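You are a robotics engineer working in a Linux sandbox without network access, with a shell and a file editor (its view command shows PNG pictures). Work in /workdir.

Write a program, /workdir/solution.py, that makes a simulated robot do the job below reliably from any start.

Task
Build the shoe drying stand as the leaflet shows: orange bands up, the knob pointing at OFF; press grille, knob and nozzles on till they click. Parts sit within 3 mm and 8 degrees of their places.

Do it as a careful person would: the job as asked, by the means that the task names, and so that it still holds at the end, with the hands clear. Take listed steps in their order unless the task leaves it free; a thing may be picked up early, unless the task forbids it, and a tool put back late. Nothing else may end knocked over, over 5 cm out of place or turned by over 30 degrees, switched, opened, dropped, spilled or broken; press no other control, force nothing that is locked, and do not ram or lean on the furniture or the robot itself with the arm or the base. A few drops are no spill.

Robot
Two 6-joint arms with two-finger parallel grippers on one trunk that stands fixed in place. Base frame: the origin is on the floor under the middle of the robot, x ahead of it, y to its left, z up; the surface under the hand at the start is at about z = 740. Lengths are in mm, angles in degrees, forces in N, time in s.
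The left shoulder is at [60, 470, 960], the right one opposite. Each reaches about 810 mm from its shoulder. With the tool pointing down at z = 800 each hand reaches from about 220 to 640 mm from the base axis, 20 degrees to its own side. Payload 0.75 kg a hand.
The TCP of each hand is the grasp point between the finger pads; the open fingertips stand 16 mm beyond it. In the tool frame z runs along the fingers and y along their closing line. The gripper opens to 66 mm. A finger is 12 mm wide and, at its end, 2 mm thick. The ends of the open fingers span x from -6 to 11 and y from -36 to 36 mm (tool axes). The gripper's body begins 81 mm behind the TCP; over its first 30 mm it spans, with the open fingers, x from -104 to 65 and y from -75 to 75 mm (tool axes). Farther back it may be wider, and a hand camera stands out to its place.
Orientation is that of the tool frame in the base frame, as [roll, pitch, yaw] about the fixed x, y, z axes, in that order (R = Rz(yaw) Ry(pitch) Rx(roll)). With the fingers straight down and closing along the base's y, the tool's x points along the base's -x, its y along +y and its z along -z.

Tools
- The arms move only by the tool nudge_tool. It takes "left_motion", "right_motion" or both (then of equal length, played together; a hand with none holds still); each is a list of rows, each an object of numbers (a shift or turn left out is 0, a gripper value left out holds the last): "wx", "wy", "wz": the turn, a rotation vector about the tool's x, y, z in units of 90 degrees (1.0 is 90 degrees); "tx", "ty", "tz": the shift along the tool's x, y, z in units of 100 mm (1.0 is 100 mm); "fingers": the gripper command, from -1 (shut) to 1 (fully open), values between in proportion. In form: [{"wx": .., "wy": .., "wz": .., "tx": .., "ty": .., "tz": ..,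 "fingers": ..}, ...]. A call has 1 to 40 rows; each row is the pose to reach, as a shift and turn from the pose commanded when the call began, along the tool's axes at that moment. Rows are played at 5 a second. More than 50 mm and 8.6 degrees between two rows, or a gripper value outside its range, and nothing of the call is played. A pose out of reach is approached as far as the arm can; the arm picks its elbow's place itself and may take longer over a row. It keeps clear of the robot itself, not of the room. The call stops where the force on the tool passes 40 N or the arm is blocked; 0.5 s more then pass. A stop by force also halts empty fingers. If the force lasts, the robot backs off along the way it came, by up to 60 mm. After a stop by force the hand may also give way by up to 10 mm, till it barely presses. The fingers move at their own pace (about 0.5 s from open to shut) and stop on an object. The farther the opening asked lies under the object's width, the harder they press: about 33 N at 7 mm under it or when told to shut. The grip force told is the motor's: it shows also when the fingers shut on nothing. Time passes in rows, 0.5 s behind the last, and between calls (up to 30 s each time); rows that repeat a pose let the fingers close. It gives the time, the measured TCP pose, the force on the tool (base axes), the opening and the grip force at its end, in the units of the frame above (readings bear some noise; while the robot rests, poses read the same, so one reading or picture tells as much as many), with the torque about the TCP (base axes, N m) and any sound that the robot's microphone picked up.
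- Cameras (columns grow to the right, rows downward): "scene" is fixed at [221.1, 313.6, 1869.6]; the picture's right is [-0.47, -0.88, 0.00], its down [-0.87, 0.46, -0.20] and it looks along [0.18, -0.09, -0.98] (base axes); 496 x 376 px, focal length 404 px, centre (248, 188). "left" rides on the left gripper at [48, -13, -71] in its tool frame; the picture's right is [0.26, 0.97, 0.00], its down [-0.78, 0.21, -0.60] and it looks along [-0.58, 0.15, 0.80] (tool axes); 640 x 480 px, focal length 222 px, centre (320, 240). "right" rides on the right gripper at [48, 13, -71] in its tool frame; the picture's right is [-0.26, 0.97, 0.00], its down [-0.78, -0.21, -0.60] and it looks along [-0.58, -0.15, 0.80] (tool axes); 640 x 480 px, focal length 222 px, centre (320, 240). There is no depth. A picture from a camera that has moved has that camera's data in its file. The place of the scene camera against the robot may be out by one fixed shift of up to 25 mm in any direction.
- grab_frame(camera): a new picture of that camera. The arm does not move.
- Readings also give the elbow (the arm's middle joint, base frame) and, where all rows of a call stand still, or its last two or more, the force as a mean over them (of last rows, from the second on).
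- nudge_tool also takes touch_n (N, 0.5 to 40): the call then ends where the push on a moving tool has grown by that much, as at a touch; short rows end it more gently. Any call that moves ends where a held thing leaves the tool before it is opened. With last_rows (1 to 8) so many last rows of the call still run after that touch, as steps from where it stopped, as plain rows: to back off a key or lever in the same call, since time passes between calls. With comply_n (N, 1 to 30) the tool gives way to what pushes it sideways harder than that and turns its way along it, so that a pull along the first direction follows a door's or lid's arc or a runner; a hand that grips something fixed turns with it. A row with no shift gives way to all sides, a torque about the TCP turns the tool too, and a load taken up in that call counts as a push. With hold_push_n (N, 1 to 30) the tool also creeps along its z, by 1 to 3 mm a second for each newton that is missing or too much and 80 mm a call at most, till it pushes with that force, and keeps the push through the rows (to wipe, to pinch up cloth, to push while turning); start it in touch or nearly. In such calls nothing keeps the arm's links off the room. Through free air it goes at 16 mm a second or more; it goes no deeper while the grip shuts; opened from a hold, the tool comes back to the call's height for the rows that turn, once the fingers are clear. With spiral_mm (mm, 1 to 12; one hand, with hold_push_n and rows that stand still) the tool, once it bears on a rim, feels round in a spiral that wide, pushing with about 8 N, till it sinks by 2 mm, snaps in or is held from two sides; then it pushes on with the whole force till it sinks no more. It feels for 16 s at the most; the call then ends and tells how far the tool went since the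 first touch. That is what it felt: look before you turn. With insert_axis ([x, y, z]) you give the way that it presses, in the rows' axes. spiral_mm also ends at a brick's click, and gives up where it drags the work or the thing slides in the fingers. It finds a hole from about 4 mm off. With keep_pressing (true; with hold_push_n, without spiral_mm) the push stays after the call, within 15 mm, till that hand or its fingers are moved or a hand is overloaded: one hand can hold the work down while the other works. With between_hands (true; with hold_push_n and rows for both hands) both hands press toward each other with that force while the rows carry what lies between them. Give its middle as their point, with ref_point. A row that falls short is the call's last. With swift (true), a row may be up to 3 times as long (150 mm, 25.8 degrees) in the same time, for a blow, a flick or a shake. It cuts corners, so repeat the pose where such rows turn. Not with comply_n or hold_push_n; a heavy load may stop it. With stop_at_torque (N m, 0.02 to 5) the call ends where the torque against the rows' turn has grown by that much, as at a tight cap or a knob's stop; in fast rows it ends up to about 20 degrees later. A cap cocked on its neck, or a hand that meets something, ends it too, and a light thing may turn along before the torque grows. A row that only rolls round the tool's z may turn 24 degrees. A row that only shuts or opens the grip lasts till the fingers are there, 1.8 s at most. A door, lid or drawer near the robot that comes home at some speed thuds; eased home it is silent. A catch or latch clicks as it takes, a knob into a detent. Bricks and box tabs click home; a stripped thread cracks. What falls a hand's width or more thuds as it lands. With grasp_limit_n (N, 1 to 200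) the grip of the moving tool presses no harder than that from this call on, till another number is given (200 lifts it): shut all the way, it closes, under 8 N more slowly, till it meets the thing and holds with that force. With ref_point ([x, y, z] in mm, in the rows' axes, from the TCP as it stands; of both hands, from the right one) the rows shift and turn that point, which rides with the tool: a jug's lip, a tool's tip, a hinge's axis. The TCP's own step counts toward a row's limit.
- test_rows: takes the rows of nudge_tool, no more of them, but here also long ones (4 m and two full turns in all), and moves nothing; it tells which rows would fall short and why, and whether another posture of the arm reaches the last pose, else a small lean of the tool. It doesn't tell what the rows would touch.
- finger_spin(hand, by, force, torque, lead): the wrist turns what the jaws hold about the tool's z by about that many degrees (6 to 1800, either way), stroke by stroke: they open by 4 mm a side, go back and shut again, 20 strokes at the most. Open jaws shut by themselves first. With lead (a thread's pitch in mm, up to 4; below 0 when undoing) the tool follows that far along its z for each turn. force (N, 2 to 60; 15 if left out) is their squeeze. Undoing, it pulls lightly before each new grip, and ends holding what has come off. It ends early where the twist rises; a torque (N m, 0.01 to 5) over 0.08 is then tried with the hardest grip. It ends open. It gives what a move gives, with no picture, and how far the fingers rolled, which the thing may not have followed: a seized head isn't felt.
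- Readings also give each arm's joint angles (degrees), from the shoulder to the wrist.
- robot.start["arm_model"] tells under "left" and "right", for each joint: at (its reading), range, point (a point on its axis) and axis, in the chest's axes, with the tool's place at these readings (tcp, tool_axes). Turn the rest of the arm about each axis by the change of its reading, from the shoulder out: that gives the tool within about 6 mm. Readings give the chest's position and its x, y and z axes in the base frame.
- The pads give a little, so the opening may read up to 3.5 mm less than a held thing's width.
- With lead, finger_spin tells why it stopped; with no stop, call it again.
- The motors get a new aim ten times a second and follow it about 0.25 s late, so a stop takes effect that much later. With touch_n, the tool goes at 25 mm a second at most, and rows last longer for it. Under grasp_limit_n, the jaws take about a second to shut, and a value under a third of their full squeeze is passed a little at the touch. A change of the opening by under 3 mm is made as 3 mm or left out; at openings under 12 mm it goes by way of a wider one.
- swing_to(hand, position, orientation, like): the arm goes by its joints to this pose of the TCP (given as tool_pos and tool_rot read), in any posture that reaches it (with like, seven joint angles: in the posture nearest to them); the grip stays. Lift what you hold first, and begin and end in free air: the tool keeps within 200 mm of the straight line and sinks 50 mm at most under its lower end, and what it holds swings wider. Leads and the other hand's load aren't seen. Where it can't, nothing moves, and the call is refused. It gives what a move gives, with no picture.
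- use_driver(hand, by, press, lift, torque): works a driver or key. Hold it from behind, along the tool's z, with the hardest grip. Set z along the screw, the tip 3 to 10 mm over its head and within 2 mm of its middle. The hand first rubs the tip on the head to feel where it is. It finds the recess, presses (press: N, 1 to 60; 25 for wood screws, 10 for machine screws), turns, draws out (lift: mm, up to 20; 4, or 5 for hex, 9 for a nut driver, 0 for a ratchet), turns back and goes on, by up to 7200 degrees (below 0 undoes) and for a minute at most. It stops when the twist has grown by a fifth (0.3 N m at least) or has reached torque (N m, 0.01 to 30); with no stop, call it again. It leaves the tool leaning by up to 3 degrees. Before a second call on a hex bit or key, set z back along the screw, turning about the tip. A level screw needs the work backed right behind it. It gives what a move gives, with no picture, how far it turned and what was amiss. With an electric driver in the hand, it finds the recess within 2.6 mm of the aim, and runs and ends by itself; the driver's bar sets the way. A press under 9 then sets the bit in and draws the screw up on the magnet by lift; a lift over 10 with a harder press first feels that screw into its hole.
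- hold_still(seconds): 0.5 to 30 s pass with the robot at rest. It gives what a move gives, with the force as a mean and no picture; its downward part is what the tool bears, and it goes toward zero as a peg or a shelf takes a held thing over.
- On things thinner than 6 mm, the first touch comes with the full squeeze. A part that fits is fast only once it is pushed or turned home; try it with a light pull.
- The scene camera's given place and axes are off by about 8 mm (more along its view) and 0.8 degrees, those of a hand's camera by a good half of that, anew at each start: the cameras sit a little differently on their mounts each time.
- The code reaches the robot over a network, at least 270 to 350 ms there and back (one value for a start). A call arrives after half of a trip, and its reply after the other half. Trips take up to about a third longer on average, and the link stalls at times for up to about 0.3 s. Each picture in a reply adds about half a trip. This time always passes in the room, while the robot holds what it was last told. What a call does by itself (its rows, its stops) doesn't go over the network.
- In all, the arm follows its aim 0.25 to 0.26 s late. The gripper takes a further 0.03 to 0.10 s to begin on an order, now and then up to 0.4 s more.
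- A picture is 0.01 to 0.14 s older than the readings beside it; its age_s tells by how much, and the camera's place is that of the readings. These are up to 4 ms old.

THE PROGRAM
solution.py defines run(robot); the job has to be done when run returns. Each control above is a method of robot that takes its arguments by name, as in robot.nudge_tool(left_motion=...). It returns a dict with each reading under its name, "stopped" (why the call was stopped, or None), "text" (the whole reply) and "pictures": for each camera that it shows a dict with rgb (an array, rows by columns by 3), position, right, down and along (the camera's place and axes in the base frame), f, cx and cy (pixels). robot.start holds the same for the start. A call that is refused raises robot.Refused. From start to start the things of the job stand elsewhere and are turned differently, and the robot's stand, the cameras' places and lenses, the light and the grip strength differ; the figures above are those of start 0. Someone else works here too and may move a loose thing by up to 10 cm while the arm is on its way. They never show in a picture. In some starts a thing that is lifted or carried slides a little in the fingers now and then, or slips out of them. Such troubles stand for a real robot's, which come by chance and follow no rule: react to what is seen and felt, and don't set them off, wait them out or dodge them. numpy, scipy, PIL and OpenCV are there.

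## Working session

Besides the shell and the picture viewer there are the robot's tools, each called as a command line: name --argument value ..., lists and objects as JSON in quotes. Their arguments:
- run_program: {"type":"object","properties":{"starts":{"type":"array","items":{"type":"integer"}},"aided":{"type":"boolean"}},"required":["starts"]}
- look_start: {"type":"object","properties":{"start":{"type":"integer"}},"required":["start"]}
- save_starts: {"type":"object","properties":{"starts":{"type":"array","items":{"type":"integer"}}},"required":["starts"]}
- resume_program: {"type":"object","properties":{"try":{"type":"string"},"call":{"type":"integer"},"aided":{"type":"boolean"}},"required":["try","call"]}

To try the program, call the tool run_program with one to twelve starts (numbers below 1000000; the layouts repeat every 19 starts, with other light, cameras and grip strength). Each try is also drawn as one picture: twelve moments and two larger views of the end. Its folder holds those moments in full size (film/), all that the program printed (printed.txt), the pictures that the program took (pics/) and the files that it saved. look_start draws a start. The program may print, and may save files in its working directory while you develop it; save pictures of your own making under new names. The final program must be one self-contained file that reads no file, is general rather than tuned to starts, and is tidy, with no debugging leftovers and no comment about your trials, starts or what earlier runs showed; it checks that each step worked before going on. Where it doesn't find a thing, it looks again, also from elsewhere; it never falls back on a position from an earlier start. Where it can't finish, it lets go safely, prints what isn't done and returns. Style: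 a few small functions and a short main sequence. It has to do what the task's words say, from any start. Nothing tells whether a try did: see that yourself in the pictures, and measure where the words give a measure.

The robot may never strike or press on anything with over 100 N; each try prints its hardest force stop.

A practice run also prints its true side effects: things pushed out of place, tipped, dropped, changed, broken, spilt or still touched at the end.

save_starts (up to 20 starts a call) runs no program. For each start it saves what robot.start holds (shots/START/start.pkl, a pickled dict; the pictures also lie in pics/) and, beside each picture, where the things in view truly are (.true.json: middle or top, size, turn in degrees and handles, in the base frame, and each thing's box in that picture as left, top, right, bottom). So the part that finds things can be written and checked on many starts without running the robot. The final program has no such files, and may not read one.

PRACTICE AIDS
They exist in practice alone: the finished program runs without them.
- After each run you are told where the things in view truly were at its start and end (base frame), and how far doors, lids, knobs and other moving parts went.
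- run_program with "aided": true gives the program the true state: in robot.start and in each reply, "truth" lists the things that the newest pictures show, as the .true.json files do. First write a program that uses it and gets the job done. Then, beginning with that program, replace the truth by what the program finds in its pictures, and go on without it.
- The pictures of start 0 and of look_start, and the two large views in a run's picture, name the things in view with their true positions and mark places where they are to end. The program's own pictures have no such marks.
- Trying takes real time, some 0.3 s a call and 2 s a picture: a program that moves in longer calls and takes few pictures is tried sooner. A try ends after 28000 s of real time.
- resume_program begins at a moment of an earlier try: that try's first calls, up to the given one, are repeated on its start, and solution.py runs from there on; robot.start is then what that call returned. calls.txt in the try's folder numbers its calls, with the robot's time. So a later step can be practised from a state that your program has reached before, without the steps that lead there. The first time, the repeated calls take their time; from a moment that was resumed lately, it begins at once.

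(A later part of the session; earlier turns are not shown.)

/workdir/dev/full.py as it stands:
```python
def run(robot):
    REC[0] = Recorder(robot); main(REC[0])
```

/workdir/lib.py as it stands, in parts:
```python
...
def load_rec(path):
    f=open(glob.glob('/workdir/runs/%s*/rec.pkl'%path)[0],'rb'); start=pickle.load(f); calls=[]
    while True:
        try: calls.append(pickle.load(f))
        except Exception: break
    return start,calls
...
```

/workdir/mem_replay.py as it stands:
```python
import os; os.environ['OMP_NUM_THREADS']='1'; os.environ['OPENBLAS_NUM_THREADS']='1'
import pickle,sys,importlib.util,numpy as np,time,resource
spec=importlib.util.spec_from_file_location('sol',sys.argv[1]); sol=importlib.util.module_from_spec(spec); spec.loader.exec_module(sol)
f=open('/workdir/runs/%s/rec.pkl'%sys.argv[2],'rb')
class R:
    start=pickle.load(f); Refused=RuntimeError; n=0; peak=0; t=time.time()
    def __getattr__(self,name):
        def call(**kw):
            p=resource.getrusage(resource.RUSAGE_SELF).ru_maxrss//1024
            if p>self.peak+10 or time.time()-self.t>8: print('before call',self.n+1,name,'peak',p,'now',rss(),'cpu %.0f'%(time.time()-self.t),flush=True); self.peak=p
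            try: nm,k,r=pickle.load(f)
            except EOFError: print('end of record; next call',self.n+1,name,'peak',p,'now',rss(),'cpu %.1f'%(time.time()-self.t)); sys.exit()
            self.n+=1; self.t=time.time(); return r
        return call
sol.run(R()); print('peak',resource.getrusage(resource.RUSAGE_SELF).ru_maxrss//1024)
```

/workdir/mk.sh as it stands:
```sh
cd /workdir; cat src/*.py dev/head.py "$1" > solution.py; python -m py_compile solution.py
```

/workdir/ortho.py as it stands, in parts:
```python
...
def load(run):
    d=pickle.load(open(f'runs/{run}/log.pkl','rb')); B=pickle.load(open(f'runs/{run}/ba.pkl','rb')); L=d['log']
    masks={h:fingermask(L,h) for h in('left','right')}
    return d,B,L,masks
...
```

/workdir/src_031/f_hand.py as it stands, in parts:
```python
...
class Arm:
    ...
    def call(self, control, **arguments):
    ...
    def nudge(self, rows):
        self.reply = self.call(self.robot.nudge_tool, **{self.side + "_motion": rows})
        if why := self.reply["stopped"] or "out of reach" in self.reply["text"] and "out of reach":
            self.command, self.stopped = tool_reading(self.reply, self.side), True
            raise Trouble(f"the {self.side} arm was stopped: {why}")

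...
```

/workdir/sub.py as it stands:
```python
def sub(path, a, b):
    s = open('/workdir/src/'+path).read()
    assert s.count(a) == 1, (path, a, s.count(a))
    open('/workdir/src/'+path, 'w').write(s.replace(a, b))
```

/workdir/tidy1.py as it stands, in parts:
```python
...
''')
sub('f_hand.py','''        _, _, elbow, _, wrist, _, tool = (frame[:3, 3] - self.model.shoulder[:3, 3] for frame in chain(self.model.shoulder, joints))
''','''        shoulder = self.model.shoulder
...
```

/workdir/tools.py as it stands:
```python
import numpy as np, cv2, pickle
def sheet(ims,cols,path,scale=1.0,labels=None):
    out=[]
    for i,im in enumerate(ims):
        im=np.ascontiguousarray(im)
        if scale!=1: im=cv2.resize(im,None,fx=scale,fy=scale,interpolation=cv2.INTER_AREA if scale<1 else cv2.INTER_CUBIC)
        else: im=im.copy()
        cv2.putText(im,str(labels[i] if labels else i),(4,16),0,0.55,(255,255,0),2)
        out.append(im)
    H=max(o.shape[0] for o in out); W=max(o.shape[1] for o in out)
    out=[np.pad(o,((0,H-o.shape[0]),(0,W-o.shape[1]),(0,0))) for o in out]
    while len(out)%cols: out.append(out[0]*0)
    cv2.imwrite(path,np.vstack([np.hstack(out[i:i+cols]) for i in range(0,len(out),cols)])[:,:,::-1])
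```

```bash
cd /workdir && cat > ed12.py <<'EOF'
from sub import sub
sub('f_hand.py', '''        self.reply = self.call(self.robot.nudge_tool, **{self.side + "_motion": rows})
        if why := self.reply["stopped"] or "out of reach" in self.reply["text"] and "out of reach":
''', '''        signs = ["out of reach"] + ["leant on something"] * ("leant" not in self.reply["text"])  # it may draw away
        self.reply = self.call(self.robot.nudge_tool, **{self.side + "_motion": rows})
        if why := self.reply["stopped"] or next((sign for sign in signs if sign in self.reply["text"]), None):
''')
EOF
python ed12.py; grep -h "leant" runs/*/log.txt | sed 's/^[0-9]* t[0-9]* *//' | cut -c1-70 | sort | uniq -c | head -20; grep -l "leant" runs/*/log.txt; python - <<'EOF'
import pickle
s=pickle.load(open('/workdir/shots/0/start.pkl','rb')); print('text' in s, s.keys())
f=open('/workdir/runs/031_start63/rec.pkl','rb'); s=pickle.load(f); print('text' in s)
EOF
(python t8.py 0 1 2 3 4 5 6 7 8 9 > /tmp/p1.txt 2>&1 &); sleep 2; python t8.py 10 11 12 13 14 15 16 17 18 > /tmp/p2.txt 2>&1; sleep 45; cat /tmp/p1.txt /tmp/p2.txt | cut -c1-250
```

```text
      1 >> left hand out of reach, approached as far as the arm can: row 7 (ro
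      1 >> the left forearm leant on something, up to 11 N
      1 >> the left forearm leant on something, up to 20 N
      1 >> the left forearm leant on something, up to 21 N
      2 >> the left forearm leant on something, up to 24 N
      1 >> the left forearm leant on something, up to 5 N
      2 >> the left wrist leant on something, up to 4 N
      2 >> the left wrist leant on something, up to 7 N | stops so far: 2, the
runs/015_start1/log.txt
runs/020_start19/log.txt
runs/031_start63/log.txt
True dict_keys(['stopped', 'text', 't', 'left_tool_pos', 'left_tool_rot', 'left_wrist_force', 'left_torque', 'left_finger_gap', 'left_finger_force', 'left_joint angles', 'left_elbow', 'right_tool_pos', 'right_tool_rot', 'right_wrist_force', 'right_torque', 'right_finger_gap', 'right_finger_force', 'right_joint angles', 'right_elbow', 'chest position', 'chest axes', 'pictures', 'arm_model'])
True
0 53s  filL griL knoL driL driL driL driL shoL shoL lonL lonL cedL cedL cedL cedR> cedL nozL nozL nozL(3,r7) nozR
1 54s  filL griL knoR> knoL driL driL driR> driL driR shoL shoL(5,r15) lonL lonL cedL cedL cedL cedR nozL nozL nozR nozR
2 48s  filL griL knoL driL driL driL driL shoL shoL lonL lonL cedL cedL cedR> cedL cedR> cedL nozL nozL nozR> nozL nozR
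    nozzle [649.  47.] to [394. 602.] cost 13.8 pick 9.5 bare 8.4 free 5.4 lean 46 tilt 0.17 room 3.5 ['base', 'long tube'] drop room 40.0
3 44s  filL griL knoL driL driL driL driR> driL shoL shoL lonL lonL cedL cedL cedL cedR> cedL nozL nozL nozL nozL>(14,r4) nozL
4 46s  filL griL knoL driR> driL driL driL driL shoL shoL lonR> lonL lonL cedL cedR> cedL cedL cedL nozR nozL> nozL nozL nozL
5 70s  filL griL knoL driR driL driL driL shoR shoL lonR> lonL lonL cedR cedL cedL cedL nozR>(7,r19) nozL nozL nozL nozL
6 60s  filL griL knoL driL driL driL driL shoL shoR> shoL lonL lonL cedL cedL cedL cedL nozL nozL nozR> nozL nozR> nozL
    nozzle [625. 377.] to [344. 601.] cost 9.3 pick 5.6 bare 5.6 free 0.1 lean 18 tilt 0.00 room 2.7 ['base'] drop room 40.0
7 50s  filL griL knoL driL driL driL driR> driL shoL shoL lonL lonR cedL cedL cedR> cedL cedR> cedL nozL nozL>(9,r3) nozL nozL nozR
8 53s  filR> filL griL knoL driL driL driR> driL driR> driL shoL shoL lonL lonR> lonL cedL cedL cedL cedL nozL nozL nozR> nozL nozR> nozL
    knob [608.  23.] to [314. -21.] cost 9.6 pick 6.3 bare 6.2 free 2.3 lean 51 tilt 0.00 room 11.0 ['base', 'drip cup'] drop room 11.2
    nozzle [642. 247.] to [404. 669.] cost 10.4 pick 6.7 bare 4.4 free 0.4 lean 37 tilt -0.17 room 4.0 ['base'] drop room 40.0
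9 65s  filL griL knoR>(10,r11) knoL driL driL driR> driL driL shoL shoL lonL lonR> lonL cedL cedL cedL cedR> cedL nozL nozL>(10,r4) nozL nozL nozL
    short tube [668. -33.] to [364.   3.] cost 7.9 pick 4.6 bare 4.6 free 4.6 lean 57 tilt 0.00 room 40.0 [] drop room 16.5
    cedar insert [671. 120.] to [516. 220.] cost 7.7 pick 5.9 bare 3.7 free 1.3 lean 33 tilt 0.00 room 4.5 ['base'] drop room 8.1
    nozzle [692. 280.] to [364. 123.] cost 9.6 pick 5.7 bare 5.7 free 2.3 lean 22 tilt 0.34 room 7.0 ['base', 'knob'] drop room 40.0
10 45s  filL griL knoL driL driL driL driL shoR>(8,r40) shoL shoL lonL lonL cedL cedL(8,r5) cedL cedL nozR nozR> nozL nozL>(10,r7) nozL nozL
11 63s  filR> filL griL knoL driL driL driL driR> driL shoL shoR> shoL lonL lonL cedL cedL cedL cedL nozL nozL> nozL nozL nozR> nozL
    knob [685. 126.] to [364. 138.] cost 8.0 pick 4.6 bare 4.6 free 3.0 lean 42 tilt 0.00 room 14.2 [] drop room 15.6
    nozzle [ 676. -126.] to [ 364. -162.] cost 16.9 pick 11.5 bare 11.5 free 8.4 lean 30 tilt 0.50 room 15.9 [] drop room 40.0
12 108s  cedL>* BASE[-39.   0.   0.]* lonR>* filR> filL griL knoL>(8,r14) knoL driL driL driR> driL driR shoL shoR> shoL lonL lonR cedL cedL cedL cedR nozL nozL> nozL nozR nozR>(17,r16) nozR
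13 53s  filL griL knoL> knoL driL driL driR> driL driR>(6,r14) driL shoL shoR> shoL lonL lonL cedL cedL cedL cedR>(6,r40) cedL nozL nozL nozL nozR
14 45s  filL griL knoL> knoL driR driR> driL driL driL shoL shoL lonL lonL cedL cedL cedL cedL nozR nozR> nozL nozL nozL
15 51s  filL griL knoL driL driL driL driR> driL shoL shoR> shoL lonL lonL cedL cedL cedL cedR> cedL nozL nozL>(6,r23) nozL nozR> nozL nozR
    nozzle [686. 190.] to [554. 157.] cost 10.3 pick 6.9 bare 4.2 free 2.3 lean 29 tilt -0.17 room 8.2 ['nozzle'] drop room 12.7
16 51s  filL griL knoL driL driL driR> driL driR shoL shoL lonL lonR cedL cedL cedL cedR nozL nozL(10,r8) nozR nozR> nozR
17 51s  filL griL knoL driL driL driL driR shoL shoL lonL lonR cedL cedL cedL cedL nozL nozL nozR>(6,r18) nozL nozR
18 44s  filL griL knoR driL driL driL driR shoL shoR> shoL lonL lonR cedL cedL cedR> cedL cedR nozL nozL nozR nozR
```

```bash
cd /workdir && python mkfinal.py /tmp/final.py && (timeout 280 python mem_replay.py /tmp/final.py 031_start62 2>&1 | tail -12 | cut -c1-200) & cd /workdir; sleep 3; timeout 280 python mem_replay.py /tmp/final.py 031_start69 2>&1 | tail -22 | cut -c1-200; wait
```

```text
1650 lines; note 0 open 0 ; over 120: 0 longest 120
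before call 1 swing_to peak 97 now 97 cpu 0
before call 7 nudge_tool peak 110 now 110 cpu 0
before call 11 nudge_tool peak 121 now 121 cpu 0
before call 19 nudge_tool peak 135 now 135 cpu 0
before call 27 nudge_tool peak 149 now 149 cpu 0
before call 34 nudge_tool peak 163 now 163 cpu 0
before call 42 nudge_tool peak 177 now 177 cpu 0
before call 48 nudge_tool peak 252 now 220 cpu 38
Trying again: the grille is not where it was.
before call 122 nudge_tool peak 262 now 251 cpu 20
before call 140 nudge_tool peak 262 now 251 cpu 10
end of record; next call 178 nudge_tool peak 262 now 251 cpu 4.9
before call 1 swing_to peak 97 now 97 cpu 0
before call 7 nudge_tool peak 110 now 110 cpu 0
before call 13 nudge_tool peak 124 now 124 cpu 0
before call 19 nudge_tool peak 135 now 135 cpu 0
before call 27 nudge_tool peak 149 now 149 cpu 0
before call 34 nudge_tool peak 163 now 163 cpu 0
before call 42 nudge_tool peak 177 now 177 cpu 0
before call 48 nudge_tool peak 252 now 233 cpu 43
Trying again: the left arm was stopped: stopped in row 2 (left hand): the arm was blocked; the commanded pose is now the measured one.
before call 183 nudge_tool peak 260 now 227 cpu 31
The stand is built.
peak 260
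```

```bash
cd /workdir && sed -n 1,60p runs/031_start69/log.txt | cut -c1-220; sed -n 60,75p runs/031_start69/calls.txt | cut -c1-200
```

```text
47 t125 search drip cup [0.95 0.92 0.91 0.88] 0
47 t125 search long tube [0.85 0.84 0.84 0.78 0.78 0.77 0.24] 0
47 t125 search filter [0.91] 0
47 t125 search knob [0.89] 0
47 t125 search cedar insert [0.89 0.88 0.88 0.86 0.32 0.28 0.27] 0
47 t125 search nozzle [0.86 0.82 0.74 0.73 0.44 0.4  0.21] 0
47 t125 search short tube [0.68 0.68 0.67 0.58 0.56 0.55 0.19] 0
47 t125 search grille [0.89 0.39 0.38 0.33 0.3  0.29 0.27] 0
47 t125 better stand [-39. -13.   0.] 20.03 41.36
47 t125 ===== cedar insert left False 1.57 0.00 0.00
50 t166 refit [-0.   -0.28 -0.  ] 0.67
52 t168 refit [-0.    0.31 -0.24] 0.73
54 t172 closed [ 0.63 -0.41 -0.59] 22.40
54 t172 best turn 0 0.00
56 t174 in hand [-0.   -0.15 -0.04] [-0.22 -0.24  0.27] 0.66
60 t182 rests [-0.01 -0.1  -0.  ] 0.69
60 t182 better stand [-39. -13.   0.] 18.03 41.36
60 t182 slide left 2.45 21.00
67 t210    >> stopped in row 2 (left hand): the arm was blocked; the commanded pose is now the measured one
67 t210 TROUBLE the left arm was stopped: stopped in row 2 (left hand): the arm was blocked; the commanded pose is now the measured one 
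117 t342 base again 0.94 -0.01 [-32.17 -13.76]
117 t342 stand [ 0.    0.01 -0.02] 0.95
117 t342 ends knob 1.00 0.55 0.01
117 t342 ends grille 1.00 0.55 0.2952118
117 t342 ===== long tube right False 2.64 21.00 21.00
119 t351 refit [-0.   -0.44 -0.24] 0.78
122 t355 refit [ 0.    0.12 -0.2 ] 0.80
125 t360 closed [-0.73  0.56 -0.46] 30.50
125 t360 best turn 0 0.10
127 t363 in hand [ 0.28 -0.05 -0.14] [ 1.4  -0.31  0.86] 0.90
131 t369 rests [0.9  0.24 0.  ] 0.80
131 t369 ===== filter right False 3.13 27.00 27.00
133 t380 refit [ 0.   -0.26 -0.3 ] 0.80
136 t384 refit [ 0.   -0.2  -0.14] 0.81
141 t392 closed [-0.74 -0.6  -2.7 ] 34.60
141 t392 best turn 0 0.33
143 t397 in hand [-0.02  0.62 -0.04] [-0.42  0.   -0.43] 0.74
147 t403 rests [0.83 0.11 0.  ] 0.80
147 t403 ===== filter left True 1.29 0.00 0.00
150 t420 refit [ 0.   -0.26  0.42] 0.76
152 t423 refit [ 0.    0.19 -0.14] 0.80
154 t427 closed [-0.64  0.38  0.2 ] 34.80
154 t427 best turn 0 1.43
154 t427 tilt -180 2.71 3.29
156 t432 in hand [ 0.11 -0.28 -0.01] [ 0.07 -0.15  0.61] 0.75
156 t432 stand [-0.05 -0.02 -0.27] 0.90
159 t440 HOOK filter 0 [-2.7  1.1  6.9] [ 0.6  0.2 -1.7] [ 0.5  0.3 -6.5] IN
160 t441 down 1.74
162 t445 pressed 5 False -0.26
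165 t449 on seat [0.66 0.64 0.46] [0.37 0.01 0.27]
165 t449 ===== grille left True 2.46 39.00 39.00
167 t458 refit [-0.   -0.29  0.1 ] 0.63
169 t461 refit [ 0.    0.31 -0.04] 0.78
171 t465 closed [-0.28 -0.22  0.66] 50.80
171 t465 best turn 0 0.63
171 t465 tilt -180 2.78 3.22
173 t472 in hand [ 0.04 -0.15 -0.45] [ 0.77 -0.21  0.6 ] 0.74
173 t472 stand [-0.38 -0.62  0.27] 0.72
176 t481 HOOK grille 0 [4.6 2.1 6.4] [-0.9  0.1  1.2] [-0.2 -0.4 -7.2] IN
177 t482 down 1.53
60 182.4 s grab_frame
61 197.9 s nudge_tool
62 201.7 s nudge_tool
63 203.0 s nudge_tool
64 205.9 s nudge_tool
65 207.1 s nudge_tool
66 208.4 s nudge_tool
67 209.8 s nudge_tool
68 211.9 s nudge_tool
69 214.6 s nudge_tool
70 215.7 s swing_to
71 216.8 s nudge_tool
72 217.8 s nudge_tool
73 224.1 s nudge_tool
74 224.5 s grab_frame
75 227.3 s nudge_tool
```

```bash
cd /workdir && grep -H -E "slid |slide |base again|better stand" runs/*/log.txt | cut -c1-160 | head -40; python - <<'EOF'
import sys; sys.path.insert(0,'/workdir')
from lib import *
s,calls=load_rec('031_start69')
for n in range(61,70):
    nm,kw,r=calls[n-1]
    print(n,nm,len(kw.get('left_motion',[])),r.get('left_tool_pos'),r.get('left_wrist_force'),r.get('left_finger_gap'),r['stopped'])
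EOF
```

```text
runs/020_start19/log.txt:406 t952 base again 0.06 0.39 [-256.45  509.87]
runs/020_start19/log.txt:503 t1205 base again 0.01 0.43 [-80.55  -4.47]
runs/020_start19/log.txt:544 t1334 base again 0.02 0.43 [-85.42  -4.43]
runs/020_start19/log.txt:588 t1480 base again 0.47 0.46 [0.21 0.16]
runs/020_start22/log.txt:164 t436 base again 0.78 0.77 [0.24 0.23]
runs/020_start28/log.txt:242 t626 base again 0.43 0.43 [0.48 0.54]
runs/020_start28/log.txt:286 t788 base again 0.48 0.48 [ 0.14 -0.01]
runs/020_start28/log.txt:326 t930 base again 0.44 0.44 [0.13 0.28]
runs/020_start28/log.txt:387 t1112 base again 0.42 0.44 [-0.02  0.56]
runs/020_start28/log.txt:431 t1251 base again 0.08 0.45 [-47.97  -0.79]
runs/020_start28/log.txt:475 t1392 base again 0.42 0.41 [ 0.2  -0.13]
runs/020_start28/log.txt:519 t1534 base again 0.49 0.49 [0.08 0.04]
runs/020_start28/log.txt:559 t1668 base again 0.42 0.44 [-0.05 -0.04]
runs/020_start28/log.txt:603 t1808 base again 0.41 0.42 [ 0.15 -0.01]
runs/020_start28/log.txt:647 t1961 base again 0.07 0.48 [-44.75  -0.55]
runs/020_start29/log.txt:159 t423 base again 0.68 0.66 [-1.17  0.2 ]
runs/020_start29/log.txt:246 t654 base again 0.55 0.54 [-0.26  0.78]
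runs/020_start29/log.txt:497 t1256 base again 0.09 0.46 [74.5  -4.13]
runs/020_start29/log.txt:577 t1495 base again 0.06 0.41 [-318.37  642.66]
runs/020_start29/log.txt:634 t1682 base again 0.02 0.45 [170.62  29.55]
runs/020_start29/log.txt:689 t1854 base again 0.05 0.43 [75.12 -3.22]
runs/020_start29/log.txt:733 t1994 base again 0.02 0.43 [-281.37  643.25]
runs/020_start29/log.txt:792 t2189 base again 0.09 0.48 [72.74 -3.73]
runs/020_start29/log.txt:830 t2315 base again 0.06 0.39 [-320.19  646.56]
runs/020_start29/log.txt:872 t2450 base again 0.01 0.42 [161.37  35.38]
runs/020_start29/log.txt:914 t2587 base again 0.07 0.43 [71.68 -3.12]
runs/020_start29/log.txt:956 t2724 base again 0.05 0.41 [175.08  22.44]
runs/020_start29/log.txt:994 t2852 base again -0.02 0.48 [349.78   8.26]
runs/020_start29/log.txt:1036 t2988 base again 0.02 0.42 [176.07  19.81]
runs/020_start29/log.txt:1078 t3123 base again 0.01 0.43 [166.17  35.69]
runs/020_start29/log.txt:1116 t3254 base again 0.08 0.47 [75.76 -3.64]
runs/021_start20/log.txt:421 t1091 base again 0.02 0.40 [-327.45  663.8 ]
runs/021_start31/log.txt:47 t123 better stand [-39.   0.   0.] 19.90 41.31
runs/021_start31/log.txt:60 t179 better stand [-39.   0.   0.] 17.90 41.31
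runs/021_start31/log.txt:60 t179 slide left 2.43 21.00
runs/021_start31/log.txt:68 t209 slid [ 4.01 10.41 -0.67] 24.40
runs/021_start31/log.txt:116 t334 base again 0.93 0.16 [11.3  4.3]
runs/021_start31/log.txt:597 t1504 base again 0.45 0.43 [0.71 0.04]
runs/022_start23/log.txt:175 t478 base again 0.79 0.77 [-0.43  0.65]
runs/022_start30/log.txt:188 t506 base again 0.78 0.78 [ 0.21 -0.1 ]
61 nudge_tool 23 [575.9, 176.3, 888.7] [-10.8, 3.6, -1.0] 39.4 None
62 nudge_tool 15 [577.6, 178.6, 819.9] [2.5, -1.1, 3.2] 39.4 None
63 nudge_tool 1 [576.8, 178.1, 819.0] [-3.8, 2.2, 5.6] 24.6 None
64 nudge_tool 10 [554.3, 184.7, 819.1] [19.1, -4.0, -6.6] 24.6 None
65 nudge_tool 2 [549.5, 185.3, 819.4] [20.4, -0.1, -6.2] 24.6 None
66 nudge_tool 2 [546.7, 181.6, 819.3] [-6.1, 18.9, 2.8] 24.4 None
67 nudge_tool 2 [539.8, 167.0, 819.1] [0.8, -4.2, -1.9] 24.5 stopped in row 2 (left hand): the arm was blocked; the commanded pose is now the measured one
68 nudge_tool 1 [539.9, 167.0, 819.2] [-2.8, 2.0, 0.7] 50.4 None
69 nudge_tool 9 [545.9, 174.3, 919.2] [0.5, -0.1, -5.1] 50.4 None
```

```bash
cd /workdir && cp -r src src_032 && bash mk.sh dev/full.py && df -h /workdir | tail -1 && du -sh runs
```

```text
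/dev/vda        252G   19G   63G  24% /
18G	runs
```

run_program --starts '[74,75,76,77,78,79,80,81,82,83,84,88]'

```text
start 74: the program ran to its end; ended at 1241 s after 484 calls; force stops 0; side effects: none; picture: runs/032_start74/film.png
truly, at the start (base frame, mm): drying stand base middle [513.0, 175.0, 778.0], turned -90.0 degrees; drip cup middle [287.0, 560.0, 747.0], turned 154.0 degrees; short air tube middle [651.0, 75.0, 782.0], turned -30.0 degrees; cedar insert middle [490.0, 459.0, 755.0], turned 112.0 degrees; drip cup middle [300.0, -88.0, 747.0], turned 45.0 degrees; short air tube middle [653.0, 531.0, 782.0], turned -141.0 degrees; cedar insert middle [298.0, 342.0, 755.0], turned -133.0 degrees; drip cup middle [409.0, 450.0, 747.0], turned 175.0 degrees; long air tube middle [603.0, -228.0, 805.0], turned -166.0 degrees; cedar insert middle [353.0, 219.0, 755.0], turned -51.0 degrees; drip cup middle [338.0, -196.0, 747.0], turned 127.0 degrees; long air tube middle [386.0, 347.0, 805.0], turned 89.0 degrees; cedar insert middle [390.0, 3.0, 755.0], turned -3.0 degrees; air filter middle [374.0, 157.0, 749.0], turned -78.0 degrees; air nozzle middle [387.0, 582.0, 761.0], turned 38.0 degrees; air nozzle middle [547.0, 545.0, 761.0], turned 159.0 degrees
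truly, at the end (base frame, mm): drying stand base middle [513.0, 175.0, 778.0], turned -90.0 degrees; drip cup middle [544.0, 307.0, 793.0], turned 67.0 degrees; short air tube middle [544.0, 219.0, 832.0], turned 35.0 degrees; drip cup middle [545.0, 131.0, 793.0], turned 166.0 degrees; short air tube middle [545.0, 308.0, 832.0], turned 98.0 degrees; drip cup middle [544.0, 220.0, 793.0], turned 33.0 degrees; long air tube middle [545.0, 43.0, 855.0], turned 164.0 degrees; drip cup middle [545.0, 43.0, 793.0], turned 47.0 degrees; long air tube middle [545.0, 131.0, 855.0], turned 138.0 degrees; cedar insert middle [545.0, 43.0, 919.0], turned -3.0 degrees; air filter middle [472.0, 263.0, 795.0], turned -17.0 degrees; air nozzle middle [545.0, 307.0, 886.0], turned 88.0 degrees; air nozzle middle [545.0, 219.0, 885.0], turned -158.0 degrees; air nozzle middle [545.0, 44.0, 930.0], turned -107.0 degrees; air nozzle middle [545.0, 131.0, 931.0], turned -167.0 degrees; filter grille middle [473.0, 263.0, 798.0], turned -96.0 degrees
Trying again: the filter is not where it was.
The stand is built.

start 75: the program ran to its end; ended at 1161 s after 460 calls; force stops 0; side effects: none; picture: runs/032_start75/film.png
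truly, at the start (base frame, mm): drying stand base middle [547.0, 79.0, 778.0], turned -92.0 degrees; drip cup middle [325.0, 571.0, 747.0], turned -37.0 degrees; short air tube middle [653.0, -148.0, 782.0], turned -5.0 degrees; cedar insert middle [301.0, 336.0, 755.0], turned -78.0 degrees; drip cup middle [391.0, 191.0, 747.0], turned 132.0 degrees; short air tube middle [559.0, 510.0, 782.0], turned -20.0 degrees; cedar insert middle [482.0, 280.0, 755.0], turned 179.0 degrees; drip cup middle [367.0, 413.0, 747.0], turned -36.0 degrees; long air tube middle [337.0, -137.0, 805.0], turned -43.0 degrees; cedar insert middle [570.0, -126.0, 755.0], turned 83.0 degrees; drip cup middle [431.0, -241.0, 747.0], turned 4.0 degrees; long air tube middle [635.0, 408.0, 805.0], turned 128.0 degrees; cedar insert middle [337.0, -323.0, 755.0], turned 115.0 degrees; air filter middle [308.0, 24.0, 749.0], turned 3.0 degrees; air nozzle middle [535.0, 651.0, 761.0], turned -25.0 degrees; air nozzle middle [545.0, 337.0, 761.0], turned -95.0 degrees
truly, at the end (base frame, mm): drying stand base middle [547.0, 79.0, 778.0], turned -92.0 degrees; drip cup middle [584.0, 210.0, 793.0], turned 172.0 degrees; short air tube middle [580.0, 122.0, 832.0], turned -73.0 degrees; drip cup middle [577.0, 34.0, 793.0], turned 90.0 degrees; short air tube middle [584.0, 210.0, 832.0], turned -132.0 degrees; drip cup middle [580.0, 122.0, 793.0], turned -147.0 degrees; long air tube middle [574.0, -53.0, 855.0], turned -104.0 degrees; cedar insert middle [576.0, 34.0, 919.0], turned 174.0 degrees; drip cup middle [573.0, -54.0, 793.0], turned 92.0 degrees; long air tube middle [577.0, 34.0, 855.0], turned 26.0 degrees; air filter middle [510.0, 169.0, 795.0], turned 145.0 degrees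; air nozzle middle [584.0, 209.0, 886.0], turned 90.0 degrees; air nozzle middle [581.0, 122.0, 885.0], turned -162.0 degrees; air nozzle middle [578.0, 34.0, 930.0], turned -165.0 degrees; air nozzle middle [575.0, -54.0, 931.0], turned 168.0 degrees; filter grille middle [510.0, 169.0, 798.0], turned 56.0 degrees
The stand is built.

start 76: the program ran to its end; ended at 1018 s after 416 calls; force stops 0; side effects: none; picture: runs/032_start76/film.png
truly, at the start (base frame, mm): drying stand base middle [464.0, 270.0, 778.0], turned -91.0 degrees; drip cup middle [362.0, 513.0, 747.0], turned -163.0 degrees; short air tube middle [328.0, 55.0, 782.0], turned -122.0 degrees; cedar insert middle [317.0, 586.0, 755.0], turned -146.0 degrees; drip cup middle [264.0, -45.0, 747.0], turned 151.0 degrees; short air tube middle [461.0, 715.0, 782.0], turned -129.0 degrees; cedar insert middle [578.0, 652.0, 755.0], turned -171.0 degrees; drip cup middle [267.0, 683.0, 747.0], turned -121.0 degrees; long air tube middle [427.0, -91.0, 805.0], turned 32.0 degrees; cedar insert middle [331.0, 346.0, 755.0], turned 2.0 degrees; drip cup middle [274.0, -132.0, 747.0], turned 106.0 degrees; long air tube middle [297.0, 418.0, 805.0], turned -107.0 degrees; cedar insert middle [608.0, -75.0, 755.0], turned 172.0 degrees; air filter middle [600.0, 79.0, 749.0], turned -178.0 degrees; air nozzle middle [342.0, 739.0, 761.0], turned 91.0 degrees; air nozzle middle [481.0, 612.0, 761.0], turned 152.0 degrees
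truly, at the end (base frame, mm): drying stand base middle [464.0, 270.0, 778.0], turned -91.0 degrees; drip cup middle [496.0, 314.0, 793.0], turned 86.0 degrees; short air tube middle [496.0, 314.0, 832.0], turned -78.0 degrees; drip cup middle [495.0, 226.0, 793.0], turned 139.0 degrees; short air tube middle [499.0, 402.0, 832.0], turned -169.0 degrees; drip cup middle [499.0, 402.0, 793.0], turned 108.0 degrees; long air tube middle [494.0, 138.0, 855.0], turned 116.0 degrees; drip cup middle [494.0, 138.0, 793.0], turned -126.0 degrees; long air tube middle [496.0, 226.0, 855.0], turned -31.0 degrees; cedar insert middle [495.0, 137.0, 919.0], turned 36.0 degrees; air filter middle [427.0, 359.0, 795.0], turned 140.0 degrees; air nozzle middle [499.0, 402.0, 885.0], turned 90.0 degrees; air nozzle middle [497.0, 314.0, 886.0], turned -162.0 degrees; air nozzle middle [496.0, 226.0, 930.0], turned 70.0 degrees; air nozzle middle [494.0, 139.0, 931.0], turned -100.0 degrees; filter grille middle [426.0, 359.0, 798.0], turned -84.0 degrees
The stand is built.

start 77: the program ran to its end; ended at 1172 s after 462 calls; force stops 0; side effects: none; picture: runs/032_start77/film.png
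truly, at the start (base frame, mm): drying stand base middle [525.0, 140.0, 778.0], turned -89.0 degrees; drip cup middle [334.0, 626.0, 747.0], turned -149.0 degrees; short air tube middle [674.0, 64.0, 782.0], turned 48.0 degrees; cedar insert middle [406.0, 352.0, 755.0], turned 61.0 degrees; drip cup middle [559.0, -155.0, 747.0], turned -91.0 degrees; short air tube middle [550.0, 355.0, 782.0], turned 125.0 degrees; cedar insert middle [407.0, 106.0, 755.0], turned -161.0 degrees; drip cup middle [327.0, 236.0, 747.0], turned -109.0 degrees; long air tube middle [294.0, -112.0, 805.0], turned 98.0 degrees; cedar insert middle [336.0, 3.0, 755.0], turned -63.0 degrees; drip cup middle [327.0, -185.0, 747.0], turned 28.0 degrees; long air tube middle [552.0, 443.0, 805.0], turned -166.0 degrees; cedar insert middle [497.0, -237.0, 755.0], turned 123.0 degrees; air filter middle [300.0, 79.0, 749.0], turned 102.0 degrees; air nozzle middle [468.0, 421.0, 761.0], turned -148.0 degrees; air nozzle middle [536.0, 516.0, 761.0], turned -131.0 degrees
truly, at the end (base frame, mm): drying stand base middle [525.0, 140.0, 778.0], turned -89.0 degrees; drip cup middle [553.0, 273.0, 793.0], turned 152.0 degrees; short air tube middle [556.0, 184.0, 832.0], turned 126.0 degrees; drip cup middle [558.0, 97.0, 793.0], turned -40.0 degrees; short air tube middle [554.0, 273.0, 832.0], turned -69.0 degrees; drip cup middle [556.0, 184.0, 793.0], turned -54.0 degrees; long air tube middle [560.0, 9.0, 855.0], turned -175.0 degrees; cedar insert middle [557.0, 96.0, 919.0], turned -18.0 degrees; drip cup middle [559.0, 8.0, 793.0], turned -60.0 degrees; long air tube middle [557.0, 97.0, 855.0], turned -141.0 degrees; air nozzle middle [556.0, 185.0, 885.0], turned -159.0 degrees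; air nozzle middle [553.0, 272.0, 886.0], turned 83.0 degrees; air nozzle middle [561.0, 9.0, 931.0], turned -160.0 degrees; air nozzle middle [558.0, 97.0, 931.0], turned -151.0 degrees; filter grille middle [483.0, 227.0, 798.0], turned 4.0 degrees; timer knob middle [487.0, 51.0, 796.0], turned -88.0 degrees
The stand is built.

start 78: the program ran to its end; ended at 1080 s after 448 calls; force stops 0; side effects: none; picture: runs/032_start78/film.png
truly, at the start (base frame, mm): drying stand base middle [498.0, 207.0, 778.0], turned -95.0 degrees; drip cup middle [290.0, 429.0, 747.0], turned -145.0 degrees; short air tube middle [330.0, 226.0, 782.0], turned -132.0 degrees; cedar insert middle [599.0, 628.0, 755.0], turned 20.0 degrees; drip cup middle [474.0, -54.0, 747.0], turned 113.0 degrees; short air tube middle [667.0, 330.0, 782.0], turned -36.0 degrees; cedar insert middle [512.0, 504.0, 755.0], turned -153.0 degrees; drip cup middle [311.0, 554.0, 747.0], turned -164.0 degrees; long air tube middle [313.0, 26.0, 805.0], turned 5.0 degrees; cedar insert middle [560.0, -205.0, 755.0], turned 152.0 degrees; drip cup middle [356.0, -38.0, 747.0], turned 172.0 degrees; long air tube middle [443.0, 746.0, 805.0], turned -84.0 degrees; cedar insert middle [348.0, -245.0, 755.0], turned 79.0 degrees; air filter middle [470.0, 440.0, 749.0], turned 111.0 degrees; air nozzle middle [377.0, 470.0, 761.0], turned -87.0 degrees; air nozzle middle [317.0, 652.0, 761.0], turned -66.0 degrees
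truly, at the end (base frame, mm): drying stand base middle [498.0, 207.0, 778.0], turned -95.0 degrees; drip cup middle [533.0, 248.0, 793.0], turned 131.0 degrees; short air tube middle [534.0, 248.0, 832.0], turned 174.0 degrees; drip cup middle [518.0, 73.0, 793.0], turned 168.0 degrees; short air tube middle [542.0, 336.0, 832.0], turned 66.0 degrees; drip cup middle [542.0, 335.0, 793.0], turned 161.0 degrees; long air tube middle [518.0, 72.0, 855.0], turned 99.0 degrees; drip cup middle [526.0, 161.0, 793.0], turned 98.0 degrees; long air tube middle [526.0, 160.0, 855.0], turned -167.0 degrees; cedar insert middle [519.0, 72.0, 919.0], turned 98.0 degrees; air filter middle [467.0, 298.0, 795.0], turned 172.0 degrees; air nozzle middle [534.0, 248.0, 886.0], turned -168.0 degrees; air nozzle middle [542.0, 336.0, 886.0], turned 104.0 degrees; air nozzle middle [526.0, 160.0, 930.0], turned -172.0 degrees; air nozzle middle [518.0, 73.0, 931.0], turned -96.0 degrees; filter grille middle [466.0, 298.0, 798.0], turned -108.0 degrees
The stand is built.

start 79: the program ran to its end; ended at 1082 s after 456 calls; force stops 0; side effects: none; picture: runs/032_start79/film.png
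truly, at the start (base frame, mm): drying stand base middle [563.0, 275.0, 778.0], turned -90.0 degrees; drip cup middle [327.0, 554.0, 747.0], turned 0.0 degrees; short air tube middle [704.0, 162.0, 782.0], turned 125.0 degrees; cedar insert middle [698.0, 477.0, 755.0], turned 73.0 degrees; drip cup middle [555.0, -112.0, 747.0], turned -119.0 degrees; short air tube middle [681.0, 287.0, 782.0], turned -42.0 degrees; cedar insert middle [399.0, 521.0, 755.0], turned -106.0 degrees; drip cup middle [479.0, 540.0, 747.0], turned -140.0 degrees; long air tube middle [497.0, -6.0, 805.0], turned -10.0 degrees; cedar insert middle [392.0, -198.0, 755.0], turned -120.0 degrees; drip cup middle [376.0, -22.0, 747.0], turned 178.0 degrees; long air tube middle [566.0, 543.0, 805.0], turned 11.0 degrees; cedar insert middle [350.0, 144.0, 755.0], turned -136.0 degrees; air filter middle [443.0, 108.0, 749.0], turned -73.0 degrees; air nozzle middle [368.0, 724.0, 761.0], turned 27.0 degrees; air nozzle middle [546.0, 731.0, 761.0], turned 98.0 degrees
truly, at the end (base frame, mm): drying stand base middle [563.0, 275.0, 778.0], turned -90.0 degrees; drip cup middle [594.0, 407.0, 793.0], turned 103.0 degrees; short air tube middle [595.0, 319.0, 832.0], turned -179.0 degrees; drip cup middle [594.0, 143.0, 793.0], turned -148.0 degrees; short air tube middle [594.0, 408.0, 832.0], turned -95.0 degrees; drip cup middle [594.0, 319.0, 793.0], turned 13.0 degrees; long air tube middle [594.0, 143.0, 855.0], turned 8.0 degrees; drip cup middle [594.0, 231.0, 793.0], turned -152.0 degrees; long air tube middle [595.0, 231.0, 855.0], turned -158.0 degrees; air nozzle middle [595.0, 319.0, 886.0], turned -160.0 degrees; air nozzle middle [594.0, 407.0, 885.0], turned 101.0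 degrees; air nozzle middle [596.0, 232.0, 931.0], turned -150.0 degrees; air nozzle middle [594.0, 143.0, 930.0], turned -138.0 degrees; filter grille middle [523.0, 363.0, 798.0], turned -136.0 degrees; timer knob middle [523.0, 187.0, 796.0], turned -89.0 degrees
The stand is built.

start 80: the program ran to its end; ended at 1136 s after 466 calls; force stops 0; side effects: none; picture: runs/032_start80/film.png
truly, at the start (base frame, mm): drying stand base middle [582.0, 221.0, 778.0], turned 74.0 degrees; drip cup middle [410.0, 322.0, 747.0], turned 13.0 degrees; short air tube middle [496.0, -79.0, 782.0], turned -39.0 degrees; cedar insert middle [581.0, 571.0, 755.0], turned 108.0 degrees; drip cup middle [321.0, -31.0, 747.0], turned -97.0 degrees; short air tube middle [306.0, 558.0, 782.0], turned 167.0 degrees; cedar insert middle [383.0, 510.0, 755.0], turned 72.0 degrees; drip cup middle [448.0, 674.0, 747.0], turned -97.0 degrees; long air tube middle [552.0, -184.0, 805.0], turned -28.0 degrees; cedar insert middle [563.0, -32.0, 755.0], turned 178.0 degrees; drip cup middle [413.0, -213.0, 747.0], turned -172.0 degrees; long air tube middle [654.0, 471.0, 805.0], turned 74.0 degrees; cedar insert middle [409.0, -9.0, 755.0], turned -38.0 degrees; air filter middle [389.0, 47.0, 749.0], turned -167.0 degrees; air nozzle middle [654.0, 573.0, 761.0], turned -139.0 degrees; air nozzle middle [354.0, 747.0, 761.0], turned -178.0 degrees
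truly, at the end (base frame, mm): drying stand base middle [582.0, 221.0, 778.0], turned 74.0 degrees; drip cup middle [563.0, 272.0, 793.0], turned 37.0 degrees; short air tube middle [515.0, 103.0, 832.0], turned -96.0 degrees; drip cup middle [539.0, 187.0, 793.0], turned 38.0 degrees; short air tube middle [539.0, 187.0, 832.0], turned -77.0 degrees; drip cup middle [587.0, 357.0, 793.0], turned -111.0 degrees; long air tube middle [563.0, 272.0, 855.0], turned -112.0 degrees; drip cup middle [515.0, 103.0, 793.0], turned 31.0 degrees; long air tube middle [587.0, 357.0, 855.0], turned 11.0 degrees; air nozzle middle [564.0, 273.0, 930.0], turned -136.0 degrees; air nozzle middle [587.0, 357.0, 930.0], turned 82.0 degrees; air nozzle middle [539.0, 187.0, 885.0], turned 169.0 degrees; air nozzle middle [516.0, 104.0, 886.0], turned -104.0 degrees; filter grille middle [596.0, 126.0, 798.0], turned 58.0 degrees; timer knob middle [644.0, 295.0, 796.0], turned 76.0 degrees
The stand is built.

start 81: the program ran to its end; ended at 1141 s after 446 calls; force stops 0; side effects: none; picture: runs/032_start81/film.png
truly, at the start (base frame, mm): drying stand base middle [447.0, 240.0, 778.0], turned 87.0 degrees; short air tube middle [597.0, -45.0, 782.0], turned 57.0 degrees; cedar insert middle [564.0, 313.0, 755.0], turned 123.0 degrees; drip cup middle [320.0, -51.0, 747.0], turned -145.0 degrees; short air tube middle [566.0, 259.0, 782.0], turned -131.0 degrees; cedar insert middle [292.0, 454.0, 755.0], turned 26.0 degrees; drip cup middle [449.0, 733.0, 747.0], turned -129.0 degrees; long air tube middle [569.0, -214.0, 805.0], turned -10.0 degrees; cedar insert middle [278.0, 31.0, 755.0], turned 78.0 degrees; drip cup middle [316.0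, -167.0, 747.0], turned 178.0 degrees; long air tube middle [322.0, 307.0, 805.0], turned -103.0 degrees; cedar insert middle [354.0, -249.0, 755.0], turned -32.0 degrees; air filter middle [342.0, 29.0, 749.0], turned -77.0 degrees; air nozzle middle [489.0, 645.0, 761.0], turned 159.0 degrees; air nozzle middle [420.0, 498.0, 761.0], turned -59.0 degrees; air nozzle middle [612.0, -146.0, 761.0], turned -41.0 degrees
truly, at the end (base frame, mm): drying stand base middle [447.0, 240.0, 778.0], turned 87.0 degrees; drip cup middle [417.0, 286.0, 793.0], turned 149.0 degrees; short air tube middle [409.0, 109.0, 832.0], turned 74.0 degrees; drip cup middle [413.0, 198.0, 793.0], turned -116.0 degrees; short air tube middle [413.0, 198.0, 832.0], turned 28.0 degrees; drip cup middle [421.0, 374.0, 793.0], turned 88.0 degrees; long air tube middle [417.0, 286.0, 855.0], turned -57.0 degrees; drip cup middle [408.0, 109.0, 793.0], turned 16.0 degrees; long air tube middle [421.0, 374.0, 855.0], turned -156.0 degrees; air nozzle middle [421.0, 374.0, 930.0], turned 116.0 degrees; air nozzle middle [417.0, 286.0, 930.0], turned -113.0 degrees; air nozzle middle [409.0, 110.0, 885.0], turned -162.0 degrees; air nozzle middle [413.0, 198.0, 885.0], turned -172.0 degrees; filter grille middle [483.0, 150.0, 798.0], turned -1.0 degrees; timer knob middle [491.0, 326.0, 796.0], turned 89.0 degrees
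The stand is built.

start 82: the program ran to its end; ended at 1091 s after 454 calls; force stops 0; side effects: none; picture: runs/032_start82/film.png
truly, at the start (base frame, mm): drying stand base middle [484.0, 319.0, 778.0], turned -88.0 degrees; drip cup middle [338.0, 707.0, 747.0], turned -114.0 degrees; short air tube middle [624.0, -15.0, 782.0], turned 80.0 degrees; cedar insert middle [339.0, 826.0, 755.0], turned 20.0 degrees; drip cup middle [328.0, 53.0, 747.0], turned 126.0 degrees; short air tube middle [712.0, 519.0, 782.0], turned -66.0 degrees; cedar insert middle [525.0, 755.0, 755.0], turned -99.0 degrees; drip cup middle [300.0, 611.0, 747.0], turned 54.0 degrees; long air tube middle [302.0, 181.0, 805.0], turned -49.0 degrees; cedar insert middle [308.0, 284.0, 755.0], turned 79.0 degrees; drip cup middle [331.0, -118.0, 747.0], turned -42.0 degrees; long air tube middle [793.0, 564.0, 805.0], turned -170.0 degrees; cedar insert middle [647.0, 123.0, 755.0], turned 153.0 degrees; air filter middle [620.0, 328.0, 749.0], turned -151.0 degrees; air nozzle middle [544.0, 546.0, 761.0], turned 111.0 degrees; air nozzle middle [514.0, 651.0, 761.0], turned -137.0 degrees
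truly, at the end (base frame, mm): drying stand base middle [484.0, 319.0, 778.0], turned -88.0 degrees; drip cup middle [512.0, 452.0, 793.0], turned -74.0 degrees; drip cup middle [517.0, 277.0, 793.0], turned -74.0 degrees; short air tube middle [513.0, 452.0, 832.0], turned -167.0 degrees; long air tube middle [519.0, 188.0, 855.0], turned -38.0 degrees; drip cup middle [519.0, 188.0, 793.0], turned -52.0 degrees; long air tube middle [517.0, 276.0, 855.0], turned 88.0 degrees; air nozzle middle [514.0, 364.0, 886.0], turned 91.0 degrees; air nozzle middle [513.0, 452.0, 885.0], turned 91.0 degrees; air nozzle middle [519.0, 188.0, 931.0], turned -164.0 degrees; air nozzle middle [517.0, 276.0, 930.0], turned 88.0 degrees; filter grille middle [441.0, 406.0, 798.0], turned 69.0 degrees; timer knob middle [446.0, 230.0, 796.0], turned -89.0 degrees; stud block middle [545.0, -655.0, 750.0], turned -90.0 degrees
The stand is built.

start 83: the program ran to its end; ended at 1128 s after 474 calls; force stops 0; side effects: none; picture: runs/032_start83/film.png
truly, at the start (base frame, mm): drying stand base middle [501.0, 234.0, 778.0], turned -93.0 degrees; drip cup middle [471.0, 689.0, 747.0], turned -45.0 degrees; short air tube middle [595.0, -7.0, 782.0], turned 154.0 degrees; cedar insert middle [370.0, 637.0, 755.0], turned 67.0 degrees; drip cup middle [398.0, -61.0, 747.0], turned -149.0 degrees; short air tube middle [663.0, 477.0, 782.0], turned 40.0 degrees; cedar insert middle [323.0, 280.0, 755.0], turned -43.0 degrees; drip cup middle [590.0, 479.0, 747.0], turned -5.0 degrees; long air tube middle [572.0, -150.0, 805.0], turned -96.0 degrees; cedar insert middle [639.0, -69.0, 755.0], turned 149.0 degrees; drip cup middle [385.0, -201.0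, 747.0], turned -113.0 degrees; long air tube middle [479.0, 484.0, 805.0], turned 170.0 degrees; cedar insert middle [572.0, -229.0, 755.0], turned 12.0 degrees; air filter middle [415.0, 457.0, 749.0], turned 77.0 degrees; air nozzle middle [625.0, 377.0, 761.0], turned -93.0 degrees; air nozzle middle [570.0, 679.0, 761.0], turned -162.0 degrees
truly, at the end (base frame, mm): drying stand base middle [501.0, 234.0, 778.0], turned -93.0 degrees; drip cup middle [540.0, 364.0, 793.0], turned 131.0 degrees; short air tube middle [536.0, 276.0, 832.0], turned -107.0 degrees; drip cup middle [531.0, 188.0, 793.0], turned -34.0 degrees; short air tube middle [540.0, 364.0, 832.0], turned 110.0 degrees; drip cup middle [535.0, 277.0, 793.0], turned -47.0 degrees; long air tube middle [526.0, 101.0, 855.0], turned -147.0 degrees; drip cup middle [527.0, 101.0, 793.0], turned -46.0 degrees; long air tube middle [531.0, 188.0, 855.0], turned -134.0 degrees; cedar insert middle [526.0, 100.0, 919.0], turned 48.0 degrees; air filter middle [466.0, 323.0, 795.0], turned 121.0 degrees; air nozzle middle [535.0, 276.0, 886.0], turned -179.0 degrees; air nozzle middle [540.0, 364.0, 885.0], turned 88.0 degrees; air nozzle middle [531.0, 189.0, 930.0], turned -155.0 degrees; air nozzle middle [526.0, 102.0, 931.0], turned -114.0 degrees; filter grille middle [465.0, 324.0, 798.0], turned 17.0 degrees
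The stand is built.

start 84: the program ran to its end; ended at 1453 s after 570 calls; force stops 0; side effects: none; picture: runs/032_start84/film.png
truly, at the start (base frame, mm): drying stand base middle [577.0, 181.0, 778.0], turned -80.0 degrees; drip cup middle [363.0, 587.0, 747.0], turned 119.0 degrees; short air tube middle [298.0, 32.0, 782.0], turned 105.0 degrees; cedar insert middle [490.0, 489.0, 755.0], turned 75.0 degrees; drip cup middle [604.0, -83.0, 747.0], turned -62.0 degrees; short air tube middle [540.0, 464.0, 782.0], turned -10.0 degrees; cedar insert middle [363.0, 54.0, 755.0], turned -125.0 degrees; drip cup middle [327.0, 477.0, 747.0], turned 49.0 degrees; long air tube middle [418.0, -254.0, 805.0], turned -65.0 degrees; cedar insert middle [427.0, 76.0, 755.0], turned 130.0 degrees; drip cup middle [487.0, -166.0, 747.0], turned 169.0 degrees; long air tube middle [410.0, 282.0, 805.0], turned -5.0 degrees; cedar insert middle [309.0, 93.0, 755.0], turned 142.0 degrees; air filter middle [439.0, -89.0, 749.0], turned -97.0 degrees; air nozzle middle [569.0, 533.0, 761.0], turned 25.0 degrees; air nozzle middle [396.0, 385.0, 761.0], turned -17.0 degrees
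truly, at the end (base frame, mm): drying stand base middle [576.0, 181.0, 778.0], turned -80.0 degrees; drip cup middle [585.0, 316.0, 793.0], turned -153.0 degrees; short air tube middle [600.0, 230.0, 832.0], turned -132.0 degrees; drip cup middle [615.0, 144.0, 793.0], turned 77.0 degrees; short air tube middle [585.0, 317.0, 832.0], turned 94.0 degrees; drip cup middle [600.0, 230.0, 793.0], turned 118.0 degrees; long air tube middle [630.0, 56.0, 855.0], turned 169.0 degrees; drip cup middle [631.0, 57.0, 793.0], turned -100.0 degrees; long air tube middle [615.0, 143.0, 855.0], turned -60.0 degrees; air filter middle [523.0, 260.0, 795.0], turned -132.0 degrees; air nozzle middle [585.0, 317.0, 886.0], turned 88.0 degrees; air nozzle middle [600.0, 230.0, 885.0], turned -151.0 degrees; air nozzle middle [616.0, 143.0, 931.0], turned 173.0 degrees; air nozzle middle [631.0, 56.0, 931.0], turned 154.0 degrees; filter grille middle [522.0, 261.0, 798.0], turned 45.0 degrees; timer knob middle [552.0, 87.0, 796.0], turned -81.0 degrees
Trying again: the filter is not where it was.
The stand is built.

start 88: the program ran to its end; ended at 1448 s after 577 calls; force stops 0; side effects: none; picture: runs/032_start88/film.png
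truly, at the start (base frame, mm): drying stand base middle [550.0, 125.0, 778.0], turned -84.0 degrees; drip cup middle [417.0, 361.0, 747.0], turned 145.0 degrees; short air tube middle [503.0, -308.0, 782.0], turned 29.0 degrees; cedar insert middle [409.0, 103.0, 755.0], turned 118.0 degrees; drip cup middle [421.0, -177.0, 747.0], turned -55.0 degrees; short air tube middle [572.0, 421.0, 782.0], turned -36.0 degrees; cedar insert middle [430.0, 245.0, 755.0], turned 87.0 degrees; drip cup middle [571.0, 495.0, 747.0], turned 19.0 degrees; long air tube middle [569.0, -152.0, 805.0], turned 178.0 degrees; cedar insert middle [615.0, -215.0, 755.0], turned 136.0 degrees; drip cup middle [414.0, -363.0, 747.0], turned -65.0 degrees; long air tube middle [568.0, 343.0, 805.0], turned -15.0 degrees; cedar insert middle [410.0, -16.0, 755.0], turned -93.0 degrees; air filter middle [585.0, -97.0, 749.0], turned -74.0 degrees; air nozzle middle [447.0, 480.0, 761.0], turned 28.0 degrees; air nozzle middle [745.0, 448.0, 761.0], turned -4.0 degrees
truly, at the end (base frame, mm): drying stand base middle [524.0, 131.0, 778.0], turned -76.0 degrees; drip cup middle [544.0, 181.0, 793.0], turned 171.0 degrees; short air tube middle [544.0, 181.0, 832.0], turned -99.0 degrees; drip cup middle [566.0, 96.0, 793.0], turned 7.0 degrees; short air tube middle [524.0, 267.0, 832.0], turned 57.0 degrees; drip cup middle [523.0, 267.0, 793.0], turned 99.0 degrees; long air tube middle [587.0, 11.0, 855.0], turned 158.0 degrees; drip cup middle [587.0, 10.0, 793.0], turned 71.0 degrees; long air tube middle [566.0, 96.0, 855.0], turned 40.0 degrees; cedar insert middle [565.0, 95.0, 919.0], turned -72.0 degrees; air filter middle [465.0, 206.0, 795.0], turned -94.0 degrees; air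 nozzle middle [523.0, 266.0, 885.0], turned 103.0 degrees; air nozzle middle [544.0, 181.0, 885.0], turned 178.0 degrees; air nozzle middle [567.0, 96.0, 931.0], turned -159.0 degrees; air nozzle middle [588.0, 10.0, 931.0], turned 145.0 degrees; filter grille middle [464.0, 206.0, 798.0], turned 48.0 degrees
The stand is built.
```

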